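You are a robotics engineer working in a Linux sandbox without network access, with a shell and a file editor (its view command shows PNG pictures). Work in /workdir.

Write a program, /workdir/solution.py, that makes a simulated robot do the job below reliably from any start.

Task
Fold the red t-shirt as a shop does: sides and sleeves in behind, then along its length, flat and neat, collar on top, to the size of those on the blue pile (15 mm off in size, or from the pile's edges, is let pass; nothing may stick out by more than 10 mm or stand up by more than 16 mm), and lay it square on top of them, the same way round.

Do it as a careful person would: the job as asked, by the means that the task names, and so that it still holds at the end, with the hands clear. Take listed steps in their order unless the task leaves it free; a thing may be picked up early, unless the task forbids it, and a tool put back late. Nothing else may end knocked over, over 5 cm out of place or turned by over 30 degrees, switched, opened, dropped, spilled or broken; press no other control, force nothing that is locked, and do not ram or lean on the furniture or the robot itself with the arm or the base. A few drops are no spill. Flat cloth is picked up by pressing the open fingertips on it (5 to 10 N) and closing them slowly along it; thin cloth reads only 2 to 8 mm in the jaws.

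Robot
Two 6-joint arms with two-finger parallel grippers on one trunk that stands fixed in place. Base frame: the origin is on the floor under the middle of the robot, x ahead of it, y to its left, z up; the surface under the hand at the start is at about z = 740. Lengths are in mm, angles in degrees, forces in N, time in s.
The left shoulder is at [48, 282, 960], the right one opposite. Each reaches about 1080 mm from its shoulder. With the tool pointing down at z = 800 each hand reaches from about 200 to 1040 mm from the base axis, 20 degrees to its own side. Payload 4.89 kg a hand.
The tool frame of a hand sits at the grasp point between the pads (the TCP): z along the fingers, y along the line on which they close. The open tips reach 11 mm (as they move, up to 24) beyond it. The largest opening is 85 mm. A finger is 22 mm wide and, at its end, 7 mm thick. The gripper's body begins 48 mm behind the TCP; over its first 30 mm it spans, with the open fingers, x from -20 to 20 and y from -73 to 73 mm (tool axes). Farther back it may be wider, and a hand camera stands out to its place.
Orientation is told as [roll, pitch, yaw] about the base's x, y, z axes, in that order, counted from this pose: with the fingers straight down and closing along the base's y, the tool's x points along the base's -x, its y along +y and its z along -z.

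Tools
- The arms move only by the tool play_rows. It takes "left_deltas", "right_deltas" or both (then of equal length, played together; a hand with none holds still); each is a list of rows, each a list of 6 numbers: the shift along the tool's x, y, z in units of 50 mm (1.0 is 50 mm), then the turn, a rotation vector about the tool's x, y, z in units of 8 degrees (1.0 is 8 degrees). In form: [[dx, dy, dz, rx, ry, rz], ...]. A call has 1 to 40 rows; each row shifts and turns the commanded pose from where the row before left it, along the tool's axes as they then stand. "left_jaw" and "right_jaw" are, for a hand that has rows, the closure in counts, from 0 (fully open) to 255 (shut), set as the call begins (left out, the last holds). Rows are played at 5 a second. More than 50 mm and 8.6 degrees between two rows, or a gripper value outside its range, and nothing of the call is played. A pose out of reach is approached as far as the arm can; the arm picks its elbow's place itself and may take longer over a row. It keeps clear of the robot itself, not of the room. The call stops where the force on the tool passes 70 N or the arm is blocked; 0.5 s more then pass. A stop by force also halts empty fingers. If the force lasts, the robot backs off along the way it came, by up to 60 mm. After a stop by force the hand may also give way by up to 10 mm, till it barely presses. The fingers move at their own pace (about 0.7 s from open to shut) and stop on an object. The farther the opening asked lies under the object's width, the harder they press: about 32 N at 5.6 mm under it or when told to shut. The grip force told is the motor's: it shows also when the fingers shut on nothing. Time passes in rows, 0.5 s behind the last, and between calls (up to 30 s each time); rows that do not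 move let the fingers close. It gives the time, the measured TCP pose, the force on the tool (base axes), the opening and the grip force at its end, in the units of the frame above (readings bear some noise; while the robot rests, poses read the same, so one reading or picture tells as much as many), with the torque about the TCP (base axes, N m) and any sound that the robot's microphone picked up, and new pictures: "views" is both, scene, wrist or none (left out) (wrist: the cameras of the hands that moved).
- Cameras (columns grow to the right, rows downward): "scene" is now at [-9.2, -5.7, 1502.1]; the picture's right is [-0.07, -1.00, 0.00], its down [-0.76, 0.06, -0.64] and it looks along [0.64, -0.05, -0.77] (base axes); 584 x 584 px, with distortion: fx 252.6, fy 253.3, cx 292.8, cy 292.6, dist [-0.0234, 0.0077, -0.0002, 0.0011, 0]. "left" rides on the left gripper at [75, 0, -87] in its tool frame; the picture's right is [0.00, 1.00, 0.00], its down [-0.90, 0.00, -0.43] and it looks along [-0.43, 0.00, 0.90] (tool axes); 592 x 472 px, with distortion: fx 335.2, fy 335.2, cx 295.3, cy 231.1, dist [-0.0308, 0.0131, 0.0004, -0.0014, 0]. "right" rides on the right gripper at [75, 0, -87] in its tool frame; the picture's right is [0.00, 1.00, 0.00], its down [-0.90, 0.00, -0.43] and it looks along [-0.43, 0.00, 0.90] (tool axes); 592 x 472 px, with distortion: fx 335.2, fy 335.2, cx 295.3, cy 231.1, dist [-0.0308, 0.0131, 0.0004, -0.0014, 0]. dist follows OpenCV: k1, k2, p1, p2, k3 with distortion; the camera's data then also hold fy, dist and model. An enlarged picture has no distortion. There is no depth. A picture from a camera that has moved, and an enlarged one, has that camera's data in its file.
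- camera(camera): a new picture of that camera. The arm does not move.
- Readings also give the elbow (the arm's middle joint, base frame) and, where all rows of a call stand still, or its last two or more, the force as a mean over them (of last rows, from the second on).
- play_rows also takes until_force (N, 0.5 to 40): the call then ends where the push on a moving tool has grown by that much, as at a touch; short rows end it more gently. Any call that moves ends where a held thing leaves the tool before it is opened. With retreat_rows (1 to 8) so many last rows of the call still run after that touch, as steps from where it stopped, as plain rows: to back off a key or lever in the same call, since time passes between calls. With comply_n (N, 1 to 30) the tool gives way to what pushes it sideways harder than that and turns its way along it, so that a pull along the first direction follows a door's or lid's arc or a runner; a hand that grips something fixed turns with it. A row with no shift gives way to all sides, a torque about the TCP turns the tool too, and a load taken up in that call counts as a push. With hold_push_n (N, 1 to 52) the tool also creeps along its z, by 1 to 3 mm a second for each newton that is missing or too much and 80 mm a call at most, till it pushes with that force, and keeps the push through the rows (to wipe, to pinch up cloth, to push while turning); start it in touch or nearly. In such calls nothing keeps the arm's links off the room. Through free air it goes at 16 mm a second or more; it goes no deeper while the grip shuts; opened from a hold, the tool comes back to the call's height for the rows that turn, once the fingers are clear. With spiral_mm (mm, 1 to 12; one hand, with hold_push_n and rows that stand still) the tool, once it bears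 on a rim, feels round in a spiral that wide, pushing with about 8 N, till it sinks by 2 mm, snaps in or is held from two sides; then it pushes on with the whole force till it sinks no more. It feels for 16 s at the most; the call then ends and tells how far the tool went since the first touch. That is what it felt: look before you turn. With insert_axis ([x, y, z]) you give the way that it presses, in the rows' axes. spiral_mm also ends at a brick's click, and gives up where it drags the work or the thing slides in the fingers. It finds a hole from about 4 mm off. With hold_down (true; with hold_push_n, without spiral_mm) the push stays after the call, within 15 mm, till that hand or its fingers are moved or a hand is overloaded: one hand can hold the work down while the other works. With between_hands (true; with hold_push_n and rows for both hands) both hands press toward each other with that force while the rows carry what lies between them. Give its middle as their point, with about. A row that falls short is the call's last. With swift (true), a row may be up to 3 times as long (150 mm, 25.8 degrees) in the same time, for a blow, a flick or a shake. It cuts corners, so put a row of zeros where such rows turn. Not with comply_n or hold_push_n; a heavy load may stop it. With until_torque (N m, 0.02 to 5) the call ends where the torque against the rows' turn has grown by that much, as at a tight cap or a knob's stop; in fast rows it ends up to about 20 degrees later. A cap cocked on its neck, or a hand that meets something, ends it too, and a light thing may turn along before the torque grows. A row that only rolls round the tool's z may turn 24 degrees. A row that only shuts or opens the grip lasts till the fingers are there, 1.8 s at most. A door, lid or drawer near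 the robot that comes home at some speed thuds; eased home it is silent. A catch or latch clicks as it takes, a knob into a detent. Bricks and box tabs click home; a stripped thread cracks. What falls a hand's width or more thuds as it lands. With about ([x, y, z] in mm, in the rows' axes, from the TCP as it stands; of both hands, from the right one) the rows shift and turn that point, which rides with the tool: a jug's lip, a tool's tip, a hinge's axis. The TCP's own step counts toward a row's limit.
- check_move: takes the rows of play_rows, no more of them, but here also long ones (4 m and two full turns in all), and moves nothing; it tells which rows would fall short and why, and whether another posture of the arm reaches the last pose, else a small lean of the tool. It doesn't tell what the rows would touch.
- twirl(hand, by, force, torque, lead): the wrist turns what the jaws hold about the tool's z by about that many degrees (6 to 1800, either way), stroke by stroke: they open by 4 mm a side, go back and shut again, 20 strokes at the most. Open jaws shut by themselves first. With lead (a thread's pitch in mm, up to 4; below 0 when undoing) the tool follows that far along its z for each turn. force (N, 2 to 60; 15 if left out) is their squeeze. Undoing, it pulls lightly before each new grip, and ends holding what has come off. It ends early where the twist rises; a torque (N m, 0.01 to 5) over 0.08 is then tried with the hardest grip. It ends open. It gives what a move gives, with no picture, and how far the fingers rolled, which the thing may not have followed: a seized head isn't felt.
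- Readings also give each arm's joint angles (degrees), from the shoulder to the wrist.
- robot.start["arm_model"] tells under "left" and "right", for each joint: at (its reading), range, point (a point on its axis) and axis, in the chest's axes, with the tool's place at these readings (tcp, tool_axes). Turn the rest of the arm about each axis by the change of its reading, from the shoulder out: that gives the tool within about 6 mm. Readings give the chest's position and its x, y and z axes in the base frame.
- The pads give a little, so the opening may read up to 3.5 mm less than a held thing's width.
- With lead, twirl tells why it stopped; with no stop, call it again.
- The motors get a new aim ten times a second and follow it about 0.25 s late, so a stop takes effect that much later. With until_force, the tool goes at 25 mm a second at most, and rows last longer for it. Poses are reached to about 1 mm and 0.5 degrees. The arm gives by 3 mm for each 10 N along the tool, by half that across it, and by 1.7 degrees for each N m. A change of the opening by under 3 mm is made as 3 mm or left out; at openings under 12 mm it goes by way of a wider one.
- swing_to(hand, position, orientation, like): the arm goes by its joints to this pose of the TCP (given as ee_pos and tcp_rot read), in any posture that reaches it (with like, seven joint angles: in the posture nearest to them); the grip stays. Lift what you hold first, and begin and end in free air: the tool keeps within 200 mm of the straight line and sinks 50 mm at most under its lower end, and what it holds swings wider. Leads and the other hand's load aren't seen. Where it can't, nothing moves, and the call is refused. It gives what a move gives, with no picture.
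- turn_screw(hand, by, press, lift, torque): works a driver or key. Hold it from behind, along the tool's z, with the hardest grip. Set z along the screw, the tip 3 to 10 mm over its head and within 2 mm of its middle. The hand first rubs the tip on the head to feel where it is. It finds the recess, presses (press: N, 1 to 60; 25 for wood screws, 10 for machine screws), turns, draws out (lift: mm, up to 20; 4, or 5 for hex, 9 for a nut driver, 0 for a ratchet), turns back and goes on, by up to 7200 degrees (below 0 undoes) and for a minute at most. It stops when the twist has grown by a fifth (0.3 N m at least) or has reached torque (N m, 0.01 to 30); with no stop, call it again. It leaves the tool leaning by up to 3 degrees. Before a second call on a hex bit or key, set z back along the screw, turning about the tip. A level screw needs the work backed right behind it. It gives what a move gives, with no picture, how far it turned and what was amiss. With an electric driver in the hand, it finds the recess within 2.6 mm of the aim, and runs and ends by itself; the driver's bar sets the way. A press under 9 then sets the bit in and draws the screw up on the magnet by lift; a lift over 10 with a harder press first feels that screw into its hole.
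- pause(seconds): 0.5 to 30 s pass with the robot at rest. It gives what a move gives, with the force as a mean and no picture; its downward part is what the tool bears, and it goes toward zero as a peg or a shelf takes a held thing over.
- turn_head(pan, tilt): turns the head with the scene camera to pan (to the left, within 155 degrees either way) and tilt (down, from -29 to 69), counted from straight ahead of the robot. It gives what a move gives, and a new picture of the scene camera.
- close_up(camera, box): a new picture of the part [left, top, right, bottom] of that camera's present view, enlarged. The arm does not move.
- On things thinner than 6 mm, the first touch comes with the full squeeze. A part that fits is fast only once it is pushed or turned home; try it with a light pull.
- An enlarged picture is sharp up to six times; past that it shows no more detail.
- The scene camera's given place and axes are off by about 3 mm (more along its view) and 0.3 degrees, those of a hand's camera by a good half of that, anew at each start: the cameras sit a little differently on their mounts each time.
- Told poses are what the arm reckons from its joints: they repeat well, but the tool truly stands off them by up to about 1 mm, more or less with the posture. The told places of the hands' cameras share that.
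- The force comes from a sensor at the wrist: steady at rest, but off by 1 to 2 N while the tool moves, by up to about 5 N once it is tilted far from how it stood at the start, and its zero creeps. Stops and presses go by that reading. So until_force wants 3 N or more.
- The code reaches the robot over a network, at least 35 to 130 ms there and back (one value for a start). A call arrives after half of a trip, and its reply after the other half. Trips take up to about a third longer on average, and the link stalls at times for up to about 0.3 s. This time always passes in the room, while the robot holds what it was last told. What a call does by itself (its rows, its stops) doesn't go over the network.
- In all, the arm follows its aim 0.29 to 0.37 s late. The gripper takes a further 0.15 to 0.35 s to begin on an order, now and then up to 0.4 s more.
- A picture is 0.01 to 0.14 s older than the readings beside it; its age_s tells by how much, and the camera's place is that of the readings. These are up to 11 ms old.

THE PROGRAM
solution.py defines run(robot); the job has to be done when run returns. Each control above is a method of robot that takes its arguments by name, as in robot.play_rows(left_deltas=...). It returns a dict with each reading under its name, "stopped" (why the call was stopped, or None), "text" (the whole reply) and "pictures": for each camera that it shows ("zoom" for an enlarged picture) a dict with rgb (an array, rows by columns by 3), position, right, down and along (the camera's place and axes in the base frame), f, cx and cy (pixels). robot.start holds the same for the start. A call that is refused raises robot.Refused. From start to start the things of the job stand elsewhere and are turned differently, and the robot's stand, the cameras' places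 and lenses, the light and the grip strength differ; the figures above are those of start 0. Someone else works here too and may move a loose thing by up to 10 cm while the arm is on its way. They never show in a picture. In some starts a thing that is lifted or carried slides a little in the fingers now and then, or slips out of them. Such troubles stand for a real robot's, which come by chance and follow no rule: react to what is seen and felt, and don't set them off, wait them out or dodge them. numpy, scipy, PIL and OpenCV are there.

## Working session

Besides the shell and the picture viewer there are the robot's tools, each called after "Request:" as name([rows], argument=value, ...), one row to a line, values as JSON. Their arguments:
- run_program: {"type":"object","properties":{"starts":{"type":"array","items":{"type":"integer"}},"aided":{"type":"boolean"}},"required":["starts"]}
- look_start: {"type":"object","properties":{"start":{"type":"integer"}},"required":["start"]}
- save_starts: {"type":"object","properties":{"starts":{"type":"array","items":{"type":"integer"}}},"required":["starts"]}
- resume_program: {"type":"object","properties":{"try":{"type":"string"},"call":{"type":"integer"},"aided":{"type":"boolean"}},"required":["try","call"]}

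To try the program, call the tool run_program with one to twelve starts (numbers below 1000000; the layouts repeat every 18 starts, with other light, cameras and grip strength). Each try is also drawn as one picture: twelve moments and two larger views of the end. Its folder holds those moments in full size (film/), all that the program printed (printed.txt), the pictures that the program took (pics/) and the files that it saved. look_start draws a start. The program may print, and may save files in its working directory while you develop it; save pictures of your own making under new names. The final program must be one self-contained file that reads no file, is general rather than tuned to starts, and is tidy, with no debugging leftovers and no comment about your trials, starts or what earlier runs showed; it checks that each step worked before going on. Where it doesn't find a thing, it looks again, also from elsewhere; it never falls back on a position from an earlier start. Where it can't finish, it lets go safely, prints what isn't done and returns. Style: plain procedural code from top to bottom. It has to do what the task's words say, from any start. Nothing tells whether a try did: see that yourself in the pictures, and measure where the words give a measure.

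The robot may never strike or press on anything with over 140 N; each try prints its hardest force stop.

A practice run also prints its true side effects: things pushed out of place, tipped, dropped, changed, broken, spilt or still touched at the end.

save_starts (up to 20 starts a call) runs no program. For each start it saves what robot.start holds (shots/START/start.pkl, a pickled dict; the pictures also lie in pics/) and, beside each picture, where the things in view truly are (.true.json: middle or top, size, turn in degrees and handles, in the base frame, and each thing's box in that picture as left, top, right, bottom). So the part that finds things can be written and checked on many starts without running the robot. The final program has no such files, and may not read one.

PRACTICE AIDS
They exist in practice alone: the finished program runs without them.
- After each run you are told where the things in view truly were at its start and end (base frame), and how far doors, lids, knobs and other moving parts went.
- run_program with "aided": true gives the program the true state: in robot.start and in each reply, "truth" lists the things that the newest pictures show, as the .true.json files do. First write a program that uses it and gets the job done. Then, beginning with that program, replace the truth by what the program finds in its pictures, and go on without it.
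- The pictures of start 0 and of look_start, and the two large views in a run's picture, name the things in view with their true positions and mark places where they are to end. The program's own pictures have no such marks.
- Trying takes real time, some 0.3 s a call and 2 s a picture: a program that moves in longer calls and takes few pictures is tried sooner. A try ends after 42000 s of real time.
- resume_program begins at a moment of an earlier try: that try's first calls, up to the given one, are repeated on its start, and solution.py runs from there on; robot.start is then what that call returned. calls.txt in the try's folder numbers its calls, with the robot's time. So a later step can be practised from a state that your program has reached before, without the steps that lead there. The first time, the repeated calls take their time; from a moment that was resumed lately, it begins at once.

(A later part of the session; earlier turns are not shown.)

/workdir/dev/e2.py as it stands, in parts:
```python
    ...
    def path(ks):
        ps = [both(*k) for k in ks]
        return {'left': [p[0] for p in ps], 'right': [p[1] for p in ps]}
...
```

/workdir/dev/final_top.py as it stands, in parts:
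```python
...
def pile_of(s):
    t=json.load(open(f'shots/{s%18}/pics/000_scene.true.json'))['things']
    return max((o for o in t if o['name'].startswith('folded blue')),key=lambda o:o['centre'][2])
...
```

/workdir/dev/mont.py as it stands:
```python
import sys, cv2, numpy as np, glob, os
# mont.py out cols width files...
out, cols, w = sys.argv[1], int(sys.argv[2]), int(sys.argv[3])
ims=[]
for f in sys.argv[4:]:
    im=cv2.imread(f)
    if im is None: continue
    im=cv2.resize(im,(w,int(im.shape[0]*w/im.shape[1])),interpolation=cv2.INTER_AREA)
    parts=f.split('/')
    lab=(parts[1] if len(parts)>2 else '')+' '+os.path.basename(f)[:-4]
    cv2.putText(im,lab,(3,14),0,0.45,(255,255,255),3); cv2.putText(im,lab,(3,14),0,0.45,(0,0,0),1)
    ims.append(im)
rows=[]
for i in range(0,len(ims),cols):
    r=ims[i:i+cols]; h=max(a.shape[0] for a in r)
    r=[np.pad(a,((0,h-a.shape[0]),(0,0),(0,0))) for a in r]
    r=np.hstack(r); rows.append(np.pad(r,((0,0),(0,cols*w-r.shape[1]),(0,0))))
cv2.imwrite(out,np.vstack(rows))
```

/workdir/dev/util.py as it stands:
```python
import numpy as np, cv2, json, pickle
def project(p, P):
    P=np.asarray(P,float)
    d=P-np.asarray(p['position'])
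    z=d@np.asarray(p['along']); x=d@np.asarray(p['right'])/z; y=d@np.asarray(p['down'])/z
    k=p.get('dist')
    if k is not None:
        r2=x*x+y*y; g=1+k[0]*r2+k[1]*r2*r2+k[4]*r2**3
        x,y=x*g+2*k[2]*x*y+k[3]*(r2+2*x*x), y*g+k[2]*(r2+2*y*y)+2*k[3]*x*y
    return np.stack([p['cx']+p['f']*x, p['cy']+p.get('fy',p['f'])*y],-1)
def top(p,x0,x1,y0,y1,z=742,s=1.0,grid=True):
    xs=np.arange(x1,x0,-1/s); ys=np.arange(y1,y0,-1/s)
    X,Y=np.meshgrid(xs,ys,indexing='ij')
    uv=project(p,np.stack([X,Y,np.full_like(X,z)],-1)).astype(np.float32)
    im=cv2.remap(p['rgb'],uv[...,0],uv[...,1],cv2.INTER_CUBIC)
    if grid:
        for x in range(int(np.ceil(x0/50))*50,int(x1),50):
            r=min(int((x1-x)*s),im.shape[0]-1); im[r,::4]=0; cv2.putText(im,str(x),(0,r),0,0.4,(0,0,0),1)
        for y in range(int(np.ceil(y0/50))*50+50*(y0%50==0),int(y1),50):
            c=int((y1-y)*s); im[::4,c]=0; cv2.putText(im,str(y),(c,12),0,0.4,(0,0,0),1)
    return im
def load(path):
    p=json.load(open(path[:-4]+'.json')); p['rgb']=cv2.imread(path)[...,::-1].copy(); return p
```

View /workdir/dev/m0.png

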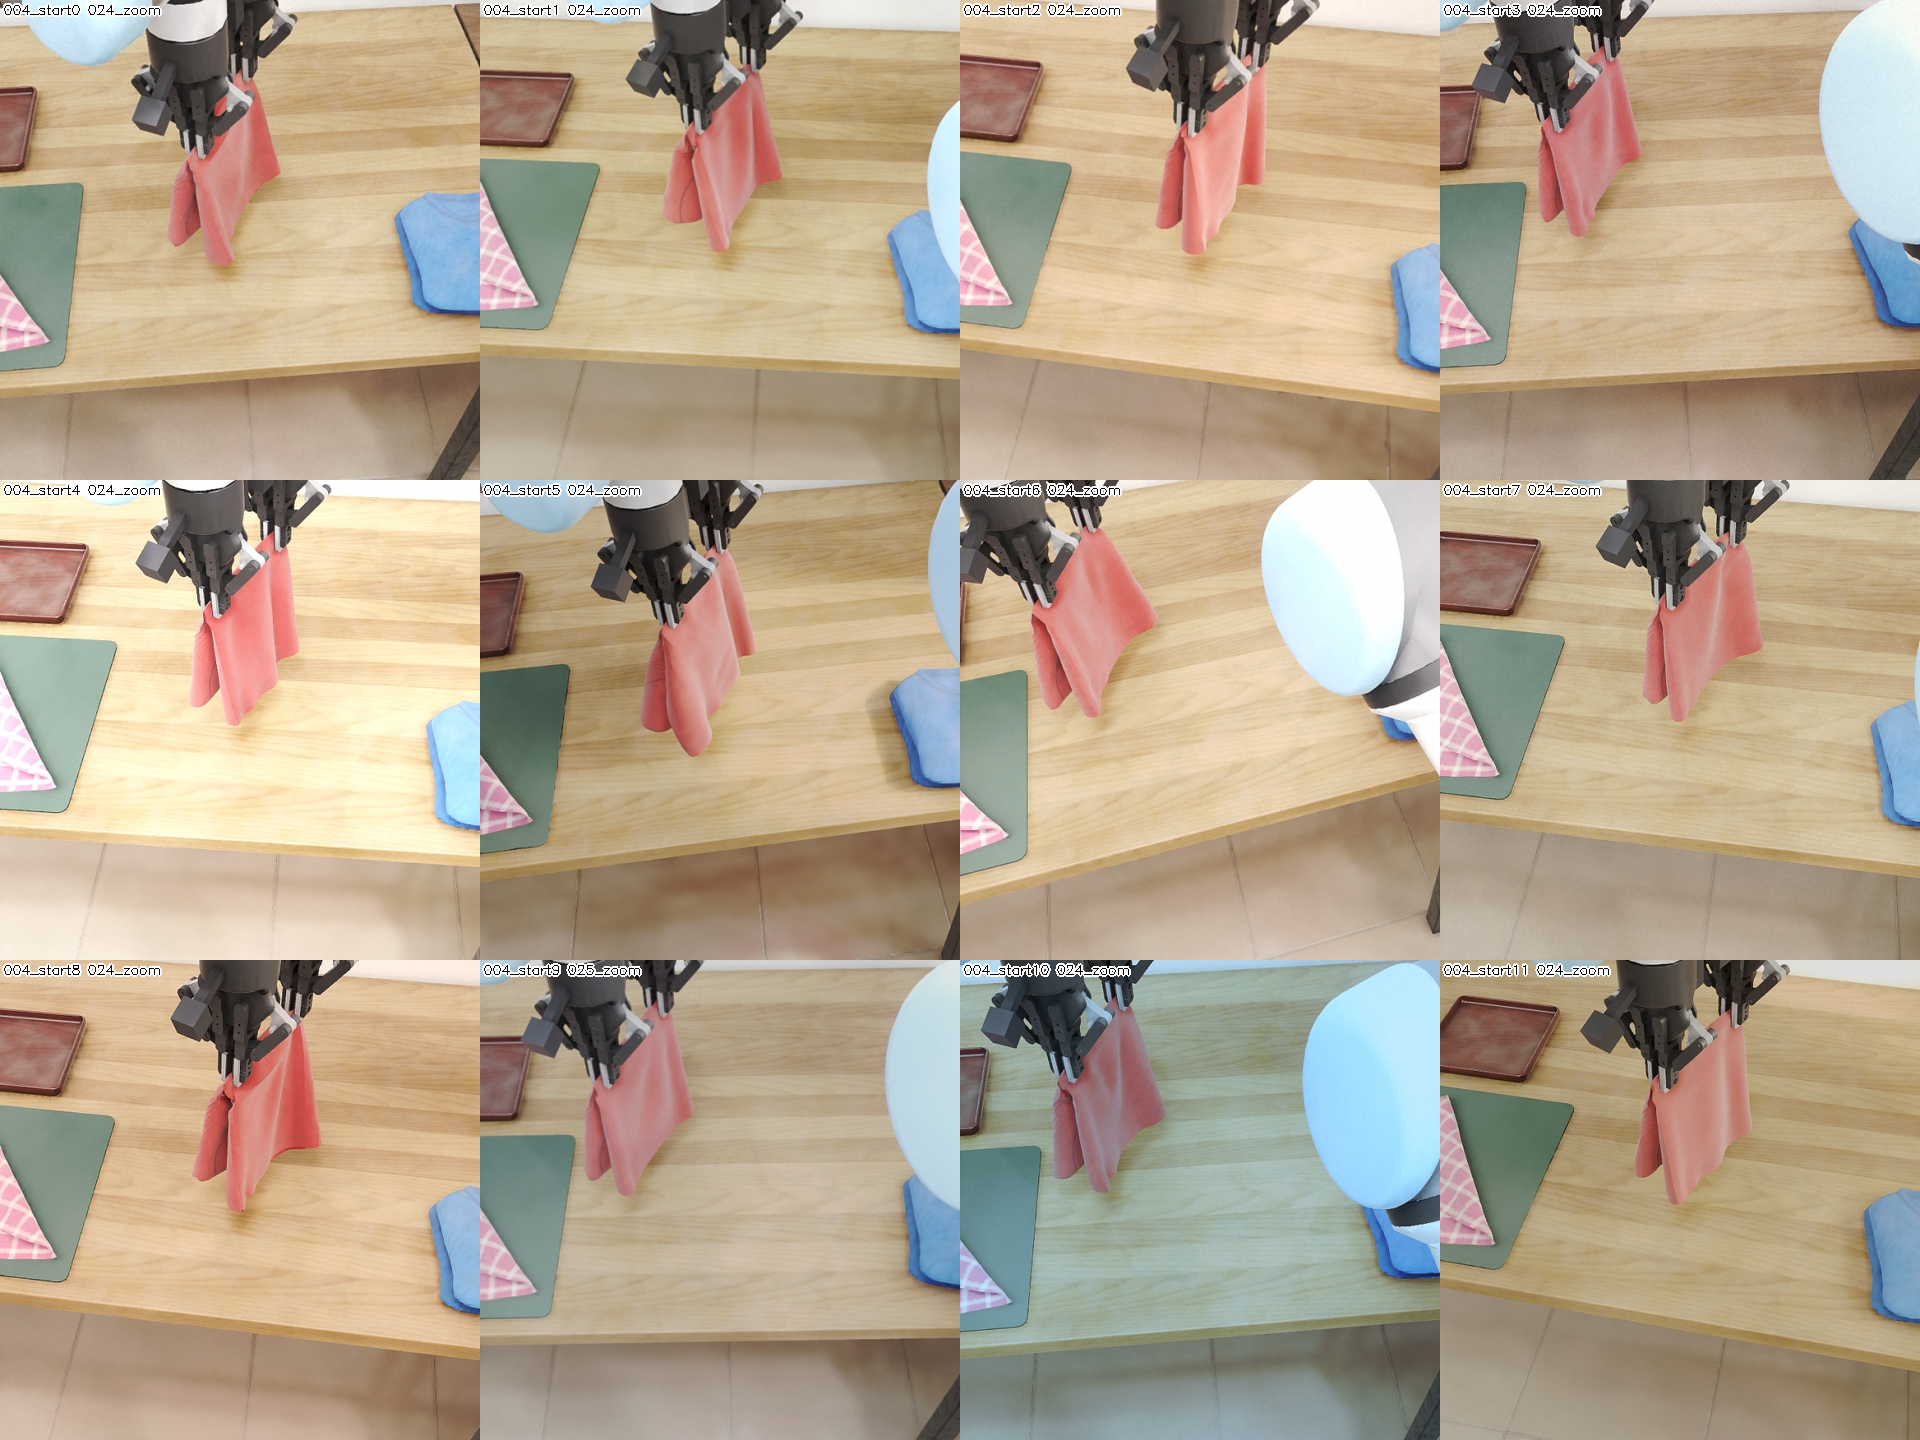

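View /workdir/dev/m1.png

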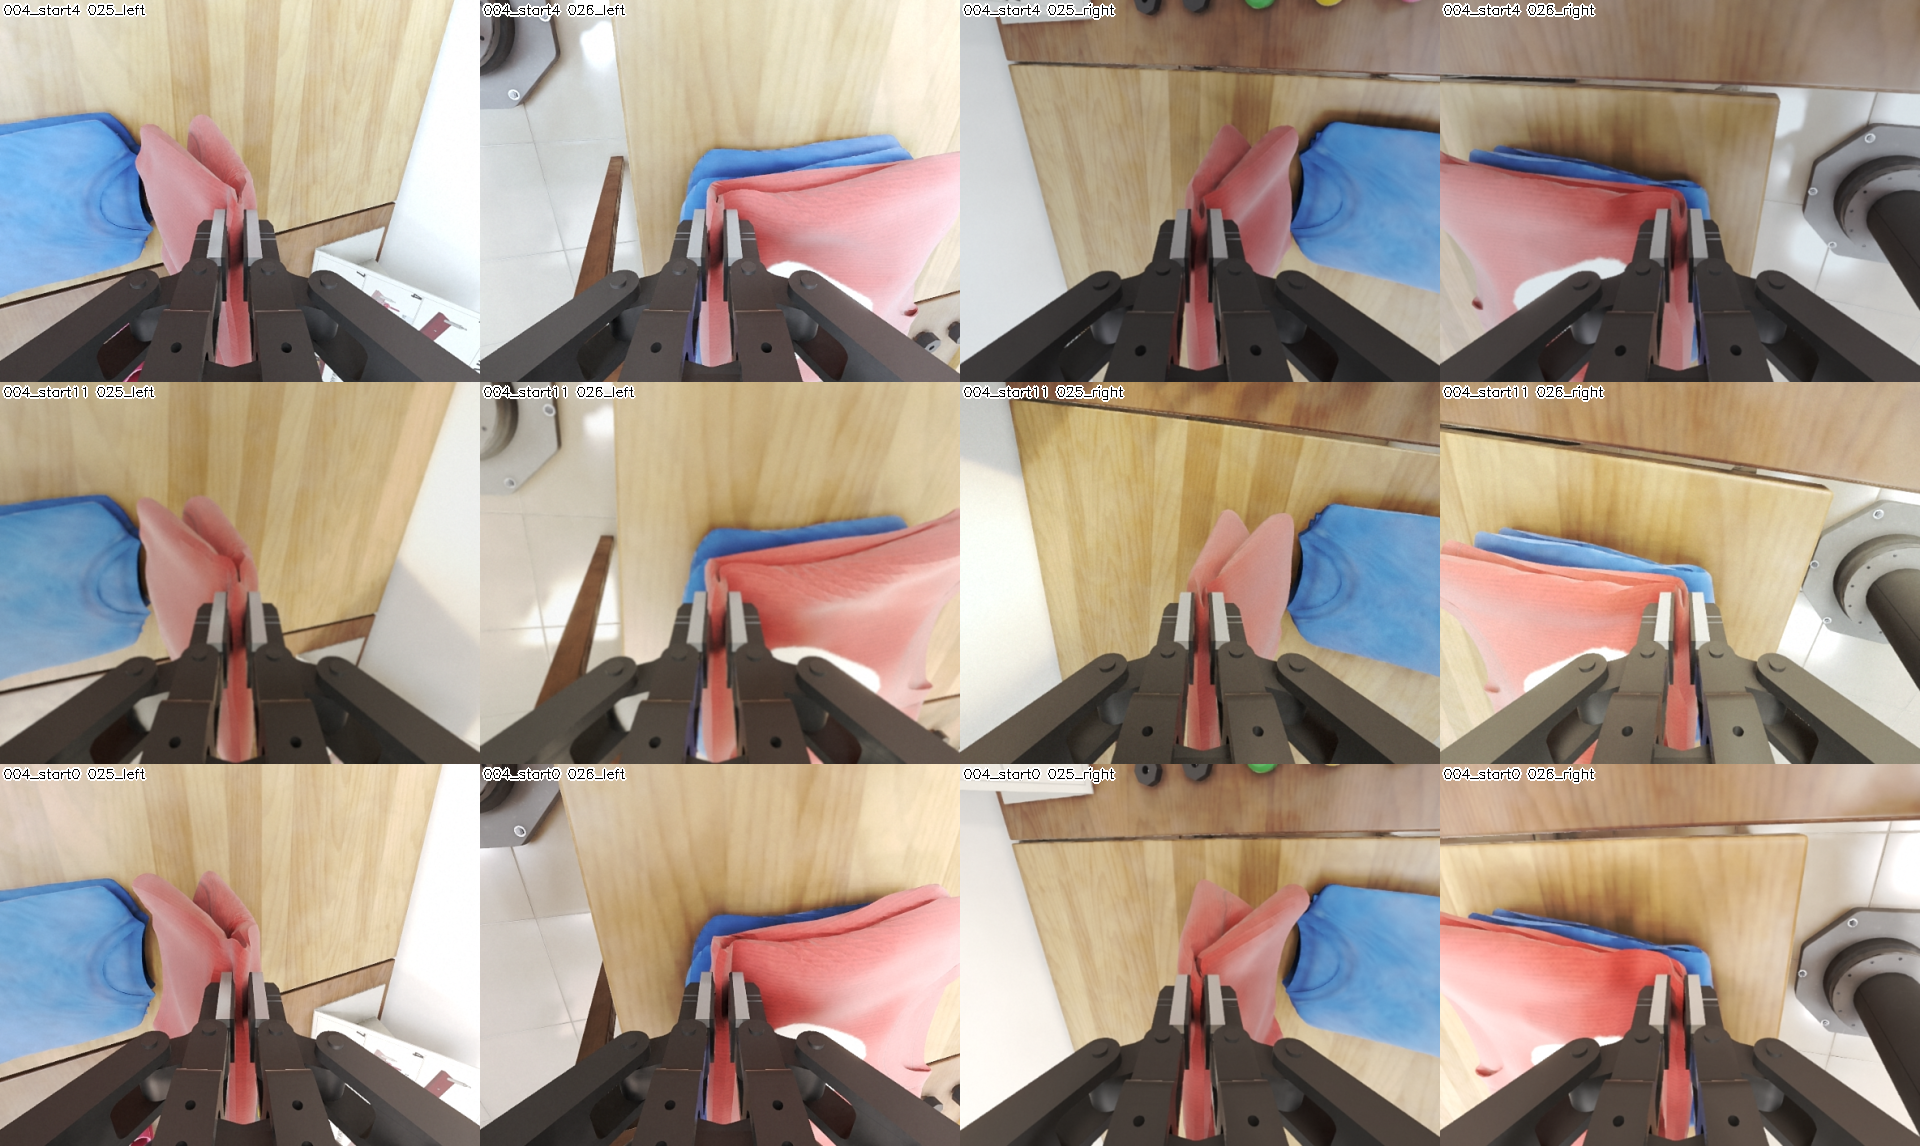

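View /workdir/dev/t.png

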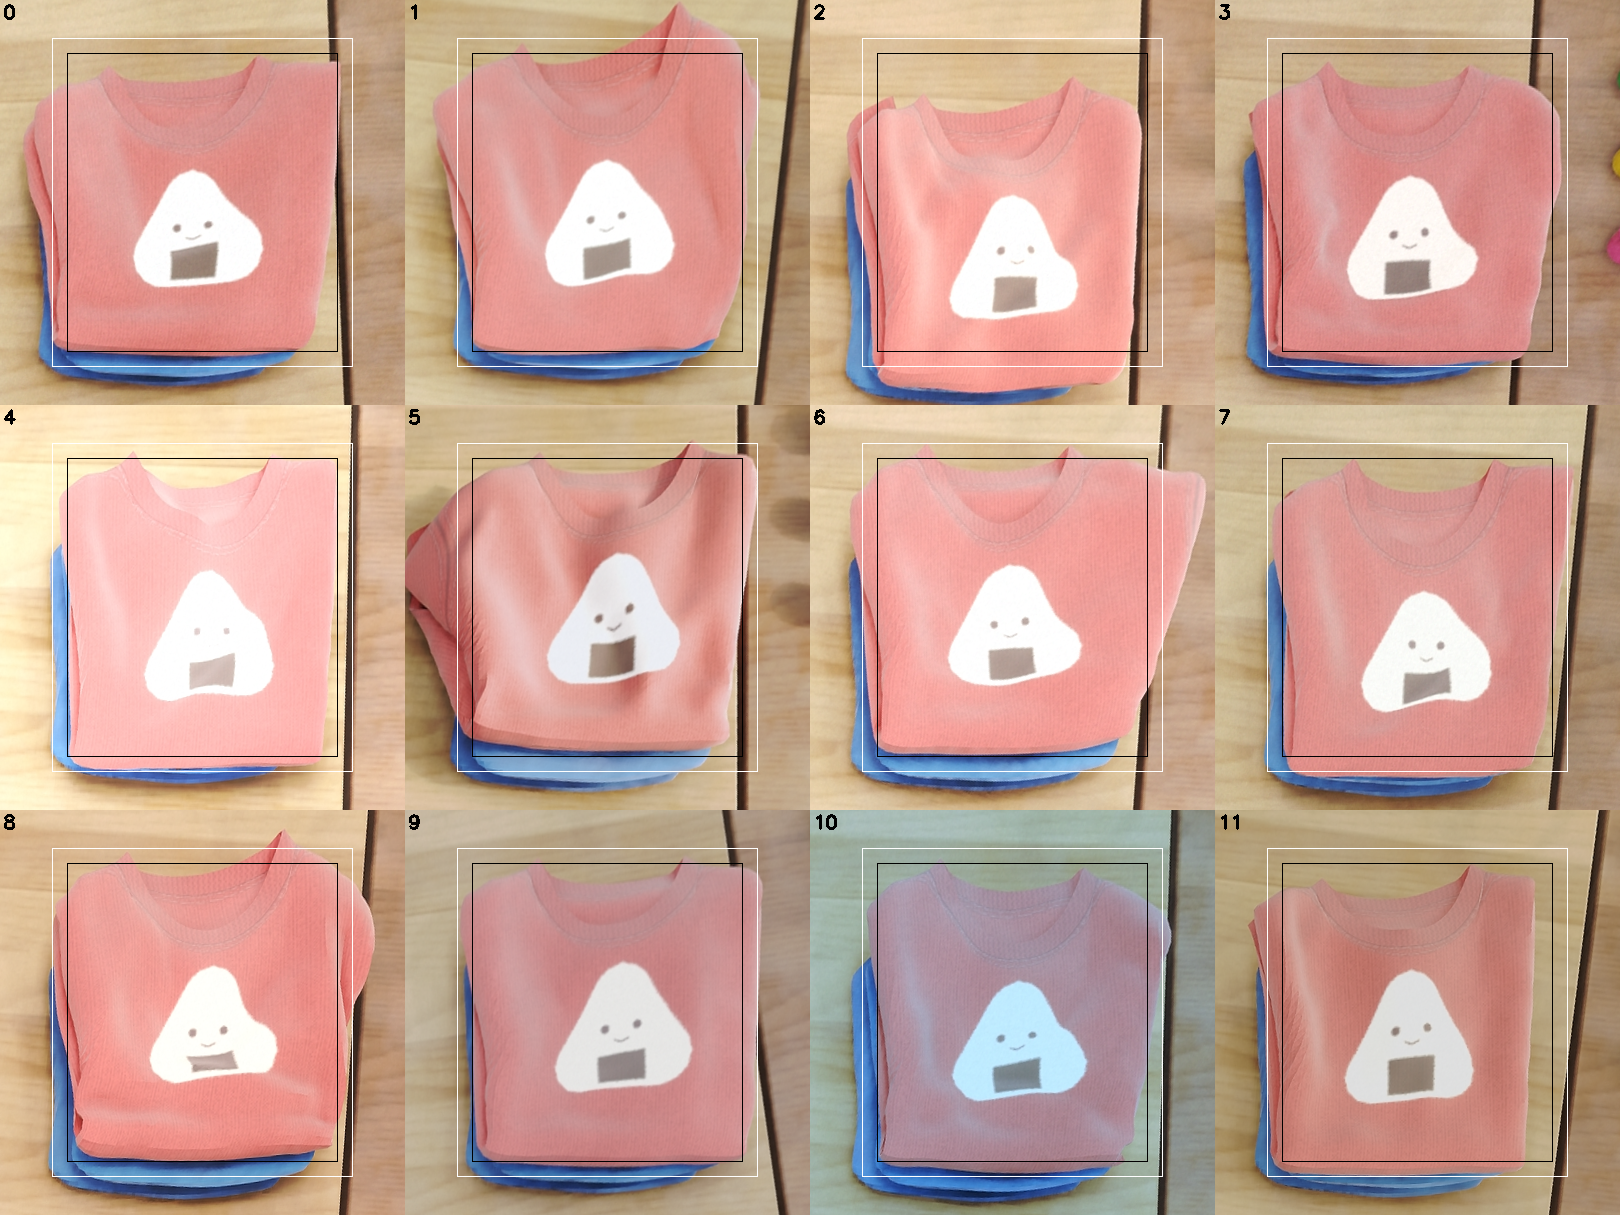

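```bash
cd /workdir; cat > dev/tab4.py <<'E'
import sys,glob,json,ast,re; sys.path.insert(0,'dev')
from util import *
from final_top import pile_of
for s in range(12):
    L=[ast.literal_eval(l.strip()) for l in open(f'runs/004_start{s}/printed.txt') if l.strip().startswith("{'name': 'red")]
    t=[o for o in json.load(open(f'shots/{s%18}/pics/000_scene.true.json'))['things'] if o['name'].startswith('red t')][0]
    x0,c=t['own_corners'][0][0],t['neck'][1]
    th=np.radians(65); D=np.array([np.cos(th),np.sin(th)]); N=np.array([-D[1],D[0]]); C=np.array([x0+150,c+75])-28*N
    st=L[2]; f=L[-1]
    o=pile_of(s); ps=np.radians(o['yaw']+90); A=np.array([np.cos(ps),np.sin(ps)]); B=np.array([-A[1],A[0]]); P=np.array(o['centre'][:2])
    g=lambda p,C,D,N:'(%4.0f,%4.0f,%3.0f)'%((np.array(p[:2])-C)@D,(np.array(p[:2])-C)@N,p[2]-740)
    print(s,'strip top',st['top_z']-740,*[g(p,C,D,N) for p in st['own_corners']+[st['neck']]])
    print('   final top',f['top_z']-740,*[g(p,P,A,B) for p in f['own_corners']+[f['neck'],f['centre']]])
E
python3 dev/tab4.py; grep -h "still" runs/004_start{0,2,4,11}/printed.txt | cut -c1-200 | awk 'NR%6==5||NR%6==4'; cat dev/kin.py
```

```text
0 strip top 20.0 (-195,  40,  2) (-192, -16,  2) ( 105,  60,  1) ( 100, -39, 10) ( 185,   1,  2)
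   final top 75.0 (  90,  82, 44) (  93, -55, 47) (  57,  10, 46) (  39, -12, 50) (  92,   2, 46) (  -3,   4, 52)
1 strip top 23.0 (-196,  36,  2) (-194, -18,  2) ( 102,  59,  1) ( 107, -42, 12) ( 185,  -2,  2)
   final top 90.0 (  87,  80, 46) (  91, -46, 61) (  58,   9, 46) (  54,   4, 50) (  93,   8, 51) (  -3,   8, 53)
2 strip top 20.0 (-196,  32,  2) (-191, -20,  1) ( 109,  55,  1) ( 111, -47,  8) ( 187,  -5,  2)
   final top 74.0 (  85,  75, 56) (  77, -23, 51) (  27,  19, 45) (  26, -26, 54) (  81,   1, 49) ( -15,   2, 52)
3 strip top 21.0 (-195,  40,  2) (-190, -13,  1) ( 101,  57,  1) ( 105, -42,  5) ( 186,   2,  2)
   final top 75.0 (  82,  57, 48) (  80, -34, 48) (  63,   1, 47) (  38, -17, 51) (  92,   2, 44) (  -7,   1, 51)
4 strip top 20.0 (-194,  38,  2) (-191, -15,  1) ( 106,  62,  1) ( 108, -45, 11) ( 187,  -2,  2)
   final top 73.0 (  76,  42, 54) (  83, -34, 47) (  30,  29, 47) (  30, -25, 55) (  82,   1, 46) ( -13,   3, 53)
5 strip top 22.0 (-193,  42,  2) (-192, -12,  1) ( 109,  55,  1) ( 103, -25,  5) ( 184,  -1,  2)
   final top 71.0 (  86, 120,  2) (  93, -51, 49) (  59, -33, 49) (  87,  76, 46) ( 103, -11, 42) (   7,   8, 49)
6 strip top 20.0 (-195,  39,  2) (-190, -11,  1) ( 106,  60,  1) ( 107, -43, 11) ( 187,   1,  2)
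   final top 71.0 (  90,  54, 49) (  85, -95, 29) (  94, -37, 44) (  52, -11, 49) ( 102,   6, 43) (   7,  -2, 51)
7 strip top 21.0 (-197,  39,  2) (-192, -21,  1) ( 107,  61,  1) ( 108, -47,  9) ( 185,  -3,  2)
   final top 81.0 (  84,  49, 53) (  85, -55, 48) (  50,  30, 46) (  36, -22, 50) (  85,  -1, 47) ( -10,   1, 51)
8 strip top 25.0 (-197,  34,  2) (-194, -24,  2) ( 100,  53,  1) ( 109, -48, 16) ( 183,  -7,  2)
   final top 77.0 (  89,  63, 52) (  87, -44, 56) (  57, -27, 57) (  43,  -4, 56) (  96,   5, 49) (  -3,   2, 53)
9 strip top 22.0 (-194,  44,  2) (-189, -16,  1) ( 106,  53,  1) ( 102, -24,  5) ( 186,   7,  2)
   final top 73.0 (  84,  56, 45) (  75, -33, 54) (  42,  10, 50) (  41, -11, 59) (  93,   2, 43) (  -6,   3, 52)
10 strip top 21.0 (-196,  34,  2) (-191, -16,  2) (  99,  60,  1) ( 109, -46, 13) ( 186,  -3,  2)
   final top 77.0 (  86,  45, 53) (  83, -42, 49) (  59,   2, 47) (  39, -26, 55) (  93,  -1, 47) (  -5,   0, 52)
11 strip top 20.0 (-197,  40,  2) (-191, -12,  1) ( 104,  69,  1) ( 109, -42, 12) ( 187,   6,  2)
   final top 73.0 (  83,  61, 46) (  83, -32, 49) (  41,   3, 45) (  37, -22, 60) (  89,   4, 43) (  -8,   7, 52)
still      t=33.6 real=1165 stop=None l [523.5, 20.2, 767.2] [0.2, 0.1, -24.5] F[-1.7, 0.9, 6.6] o40.5 | r [642.8, -35.3, 768.1] [0.2, 0.2, 155.1] F[-0.6, -0.3, 2.2] o40.5
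still      t=39.5 real=1526 stop=None l [524.1, 20.1, 769.3] [0.0, -0.2, -24.5] F[0.3, 0.7, 6.6] o6.8 | r [643.6, -34.7, 768.5] [-0.3, 0.4, 155.1] F[-1.3, 0.5, 6.7] o6.8
still      t=34.0 real=1126 stop=None l [621.9, 69.8, 766.0] [0.1, 0.3, -25.0] F[-0.2, 0.3, 4.9] o50.4 | r [744.2, 12.8, 767.2] [0.1, 0.2, 154.9] F[0.3, -0.2, 1.8] o49.9
still      t=36.9 real=1309 stop=None l [622.4, 69.8, 769.3] [-0.1, -0.1, -25.1] F[0.1, -1.1, 7.1] o6.4 | r [744.4, 13.0, 768.6] [-0.2, 0.2, 155.0] F[-0.1, -0.3, 6.2] o6.9
still      t=34.6 real=1260 stop=None l [571.3, 120.1, 765.7] [0.1, 0.0, -25.0] F[-1.0, 0.7, 3.2] o50.0 | r [693.5, 63.1, 765.5] [0.0, 0.1, 155.1] F[0.6, -0.2, 2.4] o50.8
still      t=40.5 real=1584 stop=None l [571.5, 119.9, 768.4] [0.1, -0.1, -25.0] F[0.5, 0.6, 7.2] o6.8 | r [693.7, 63.4, 768.2] [0.0, 0.3, 155.1] F[-0.2, 1.1, 6.4] o7.1
still      t=33.0 real=1203 stop=None l [570.2, 170.8, 766.2] [0.1, 0.2, -24.9] F[-0.2, 0.5, 3.6] o49.9 | r [692.1, 114.3, 765.0] [-0.1, 0.0, 155.1] F[-0.2, -0.5, 4.9] o50.8
still      t=38.9 real=1548 stop=None l [570.7, 170.9, 768.8] [0.2, -0.1, -25.0] F[1.1, 0.7, 7.4] o7.3 | r [692.1, 114.8, 768.2] [-0.1, 0.1, 155.2] F[0.3, 0.9, 7.3] o6.8
import numpy as np, pickle
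from scipy.spatial.transform import Rotation as Rot
M = pickle.load(open('/workdir/shots/0/start.pkl','rb'))['arm_model']
CH = np.array([0,0,960.])
DOWN = np.diag([-1., 1., -1.])
def axes(roll=0, pitch=0, yaw=0):
    return Rot.from_euler('xyz', [roll, pitch, yaw], degrees=True).as_matrix() @ DOWN
J=[0,1,3,4,5,6]
def fk(h,q):
    m=M[h]; R=np.eye(3); t=np.zeros(3); pts=[]; axs=[]
    for j,a in zip(J,q):
        p=np.array(m['point'][j]); ax=np.array(m['axis'][j]); ax=ax/np.linalg.norm(ax)
        pts.append(R@p+t+CH); axs.append(R@ax)
        Rj=Rot.from_rotvec(ax*np.radians(a-m['at'][j])).as_matrix()
        t=R@(p-Rj@p)+t; R=R@Rj
    return R@np.array(m['tcp'])+t+CH, R@np.array(m['tool_axes']).T, np.array(pts), np.array(axs)
def ik(h,p,R,q=None):
    q=np.array([M[h]['at'][j] for j in J]) if q is None else np.array(q,float)
    lo=np.array([M[h]['range'][j][0] for j in J]); hi=np.array([M[h]['range'][j][1] for j in J])
    for it in range(120):
        P,Q,pts,axs=fk(h,q)
        e=np.r_[np.asarray(p)-P,300*Rot.from_matrix(R@Q.T).as_rotvec()]
        n=np.linalg.norm(e)
        if n<0.3: break
        if n>80: e*=80/n
        Jm=np.r_[np.cross(axs,P-pts).T,300*axs.T]
        q=np.clip(q+np.degrees(Jm.T@np.linalg.solve(Jm@Jm.T+100*np.eye(6),e)),lo,hi)
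    return q,n
def spheres(h,q):
    P,Q,pts,axs=fk(h,q); out=[]
    def cap(a,b,r,nm):
        for f in np.linspace(0,1,max(2,int(np.linalg.norm(b-a)/15))): out.append((*(a+(b-a)*f),r)); names.append(nm)
    names=[]
    u=lambda v:v/np.linalg.norm(v)
    inw=u(pts[4]-pts[3])
    cap(pts[1],pts[2]+inw*131,62,'upper'); cap(pts[2]-inw*10,pts[2]+inw*160,62,'elbow')
    cap(pts[2],pts[3],45,'fore'); cap(pts[3]-inw*25,pts[4],45,'w1')
    cap(pts[4]-u(pts[5]-pts[4])*25,pts[5],45,'w2'); z=Q[:,2]; x=Q[:,0]; y=Q[:,1]
    cap(pts[5]-z*25,P-z*95,43,'w3'); cap(P-z*95,P+z*10,14,'fing')
    cap(P-z*65-y*45,P-z*65+y*45,22,'link')
    cap(P-z*95+x*78,P-z*110+x*30,18,'cam'); cap(P-z*120-x*34,P-z*100-x*34,20,'box')
    return np.array(out),names
def clearance(ql,qr):
    a,na=spheres('left',ql); b,nb=spheres('right',qr)
    D=np.linalg.norm(a[:,None,:3]-b[None,:,:3],axis=-1)-a[:,None,3]-b[None,:,3]
    i,j=np.unravel_index(D.argmin(),D.shape)
    return D[i,j],na[i],nb[j]
def test(pl,Rl,pr,Rr):
    ql,el=ik('left',pl,Rl); qr,er=ik('right',pr,Rr)
    c=clearance(ql,qr)
    return 'eL %.0f eR %.0f elb %.0f %.0f clr %.0f %s/%s'%(el,er,ql[2],qr[2],*c)
```

```bash
cd /workdir; P=runs/004_start0/pics; Q=runs/004_start9/pics; ls $P | grep png | tr '\n' ' '; python3 dev/mont.py dev/m0.png 4 480 $P/000_left.png $P/000_right.png $P/003_left.png $P/003_right.png $P/008_zoom.png $P/009_left.png $P/009_right.png $P/011_zoom.png $P/010_left.png $P/010_right.png $P/013_left.png $P/013_right.png $P/019_left.png $P/019_right.png $P/030_left.png $P/030_right.png
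```

```text
000_left.png 000_right.png 000_scene.png 003_left.png 003_right.png 005_left.png 005_right.png 006_scene.png 008_zoom.png 009_left.png 009_right.png 009_scene.png 010_left.png 010_right.png 011_zoom.png 013_left.png 013_right.png 016_zoom.png 019_left.png 019_right.png 020_left.png 020_right.png 022_left.png 022_right.png 023_left.png 023_right.png 024_zoom.png 025_left.png 025_right.png 025_scene.png 026_left.png 026_right.png 027_zoom.png 029_left.png 029_right.png 031_left.png 031_right.png 032_zoom.png [ WARN:0@0.145] global loadsave.cpp:275 findDecoder imread_('runs/004_start0/pics/030_left.png'): can't open/read file: check file path/integrity
[ WARN:0@0.145] global loadsave.cpp:275 findDecoder imread_('runs/004_start0/pics/030_right.png'): can't open/read file: check file path/integrity
```

View /workdir/dev/m0.png

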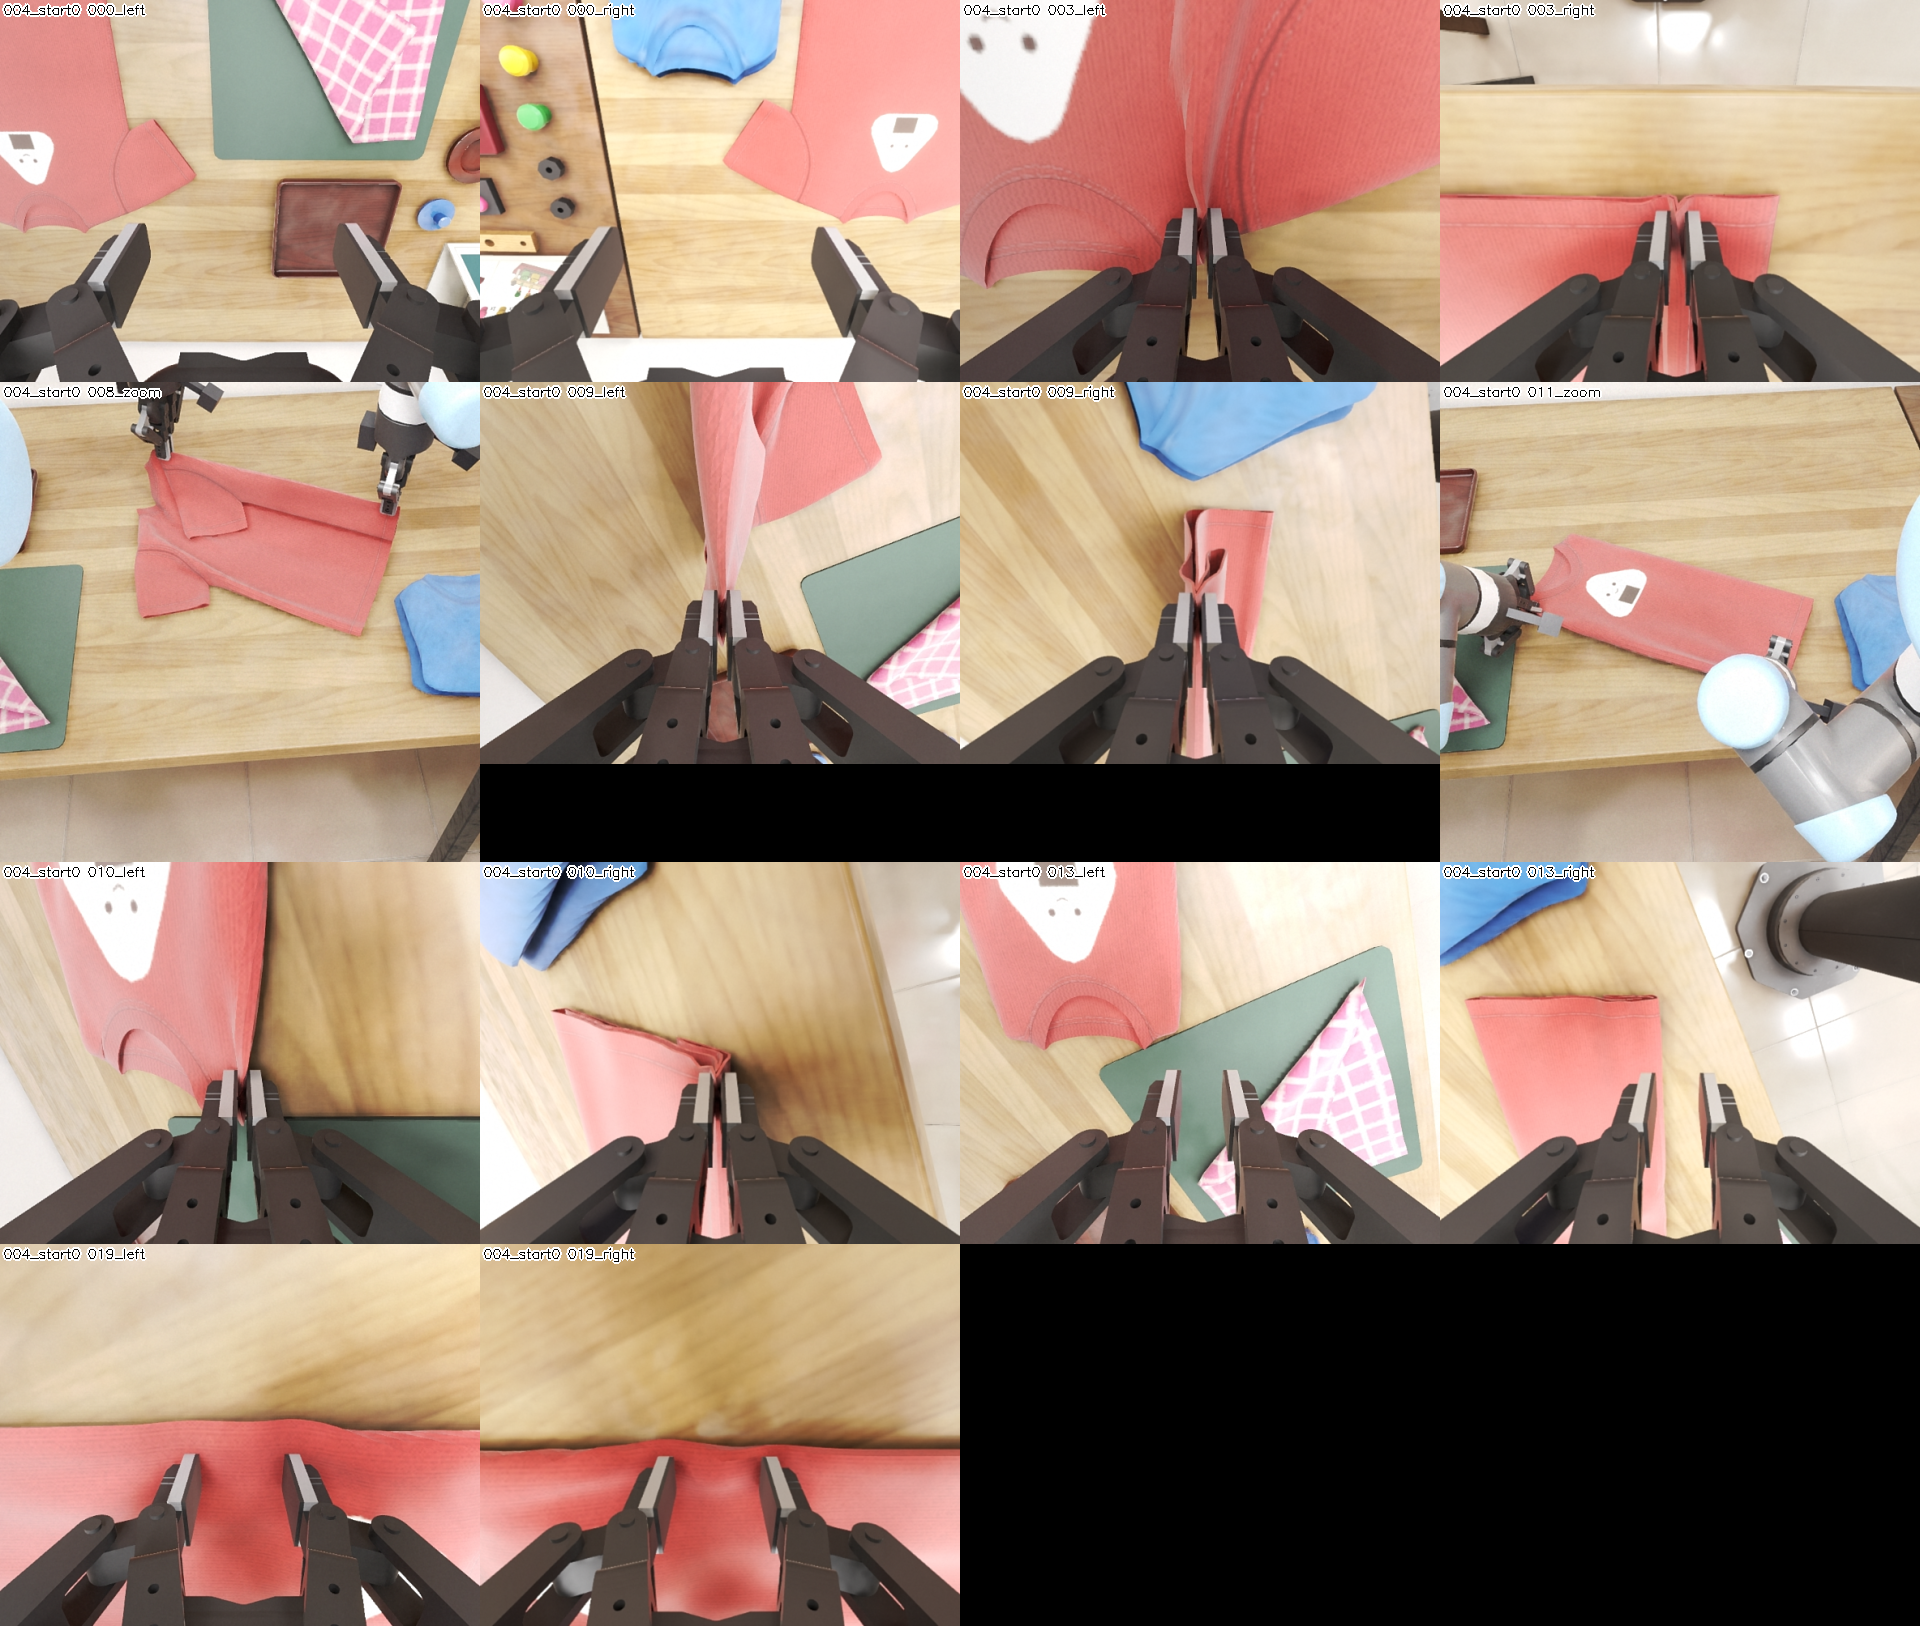

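```bash
cd /workdir; cat > dev/col.py <<'E'
import sys,glob; sys.path.insert(0,'dev')
from util import *
ims=[]
for s in range(12):
    for k in ('left','right'):
        f=sorted(glob.glob(f'runs/004_start{s}/pics/01[34]_{k}.png'))[0]
        rgb=cv2.imread(f)[...,::-1]
        L=np.log(cv2.GaussianBlur(rgb.astype(np.float32),(0,0),1.0)+8)
        m=L[...,0]+L[...,2]-2*L[...,1]
        im=cv2.applyColorMap(np.clip((m+0.5)*190,0,255).astype(np.uint8),cv2.COLORMAP_TURBO)
        c,_=cv2.findContours((m>0.17).astype(np.uint8),cv2.RETR_LIST,cv2.CHAIN_APPROX_NONE); cv2.drawContours(im,c,-1,(0,0,0),1)
        ims.append(cv2.resize(im,(320,255),interpolation=cv2.INTER_AREA))
cv2.imwrite('dev/t.png',np.vstack([np.hstack(ims[i:i+6]) for i in range(0,24,6)]))
E
python3 dev/col.py; python3 -c "
import pickle;s=pickle.load(open('shots/0/start.pkl','rb'));print(s.keys());print({k:(v if k!='rgb' else v.shape) for k,v in s['pictures']['left'].items()})"; cat runs/004_start0/pics/008_zoom.json
```

```text
dict_keys(['stopped', 'text', 'time', 'left_ee_pos', 'left_tcp_rot', 'left_force', 'left_torque', 'left_opening', 'left_finger_force', 'left_joint angles', 'left_elbow', 'right_ee_pos', 'right_tcp_rot', 'right_force', 'right_torque', 'right_opening', 'right_finger_force', 'right_joint angles', 'right_elbow', 'chest position', 'chest axes', 'head pan, tilt', 'pictures', 'arm_model'])
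{'position': array([ 551.8,  237.1, 1101.4]), 'right': array([-2.8e-03,  1.0e+00,  9.0e-04]), 'down': array([0.9012, 0.0021, 0.4335]), 'along': array([ 0.4335,  0.002 , -0.9012]), 'f': 335.2, 'cx': 295.3, 'cy': 231.1, 'fy': 335.2, 'dist': array([-0.0308,  0.0131,  0.0004, -0.0014,  0.    ]), 'model': 'radial', 'age_s': 0.077, 'rgb': (472, 592, 3)}
{"position": [-8.7, -5.9, 1502.2], "right": [-0.0746, -0.9972, -0.0001], "down": [-0.7637, 0.0572, -0.643], "along": [0.6412, -0.0479, -0.7658], "f": 838.7, "cx": 316.8, "cy": 242.2, "age_s": 0.089}
```

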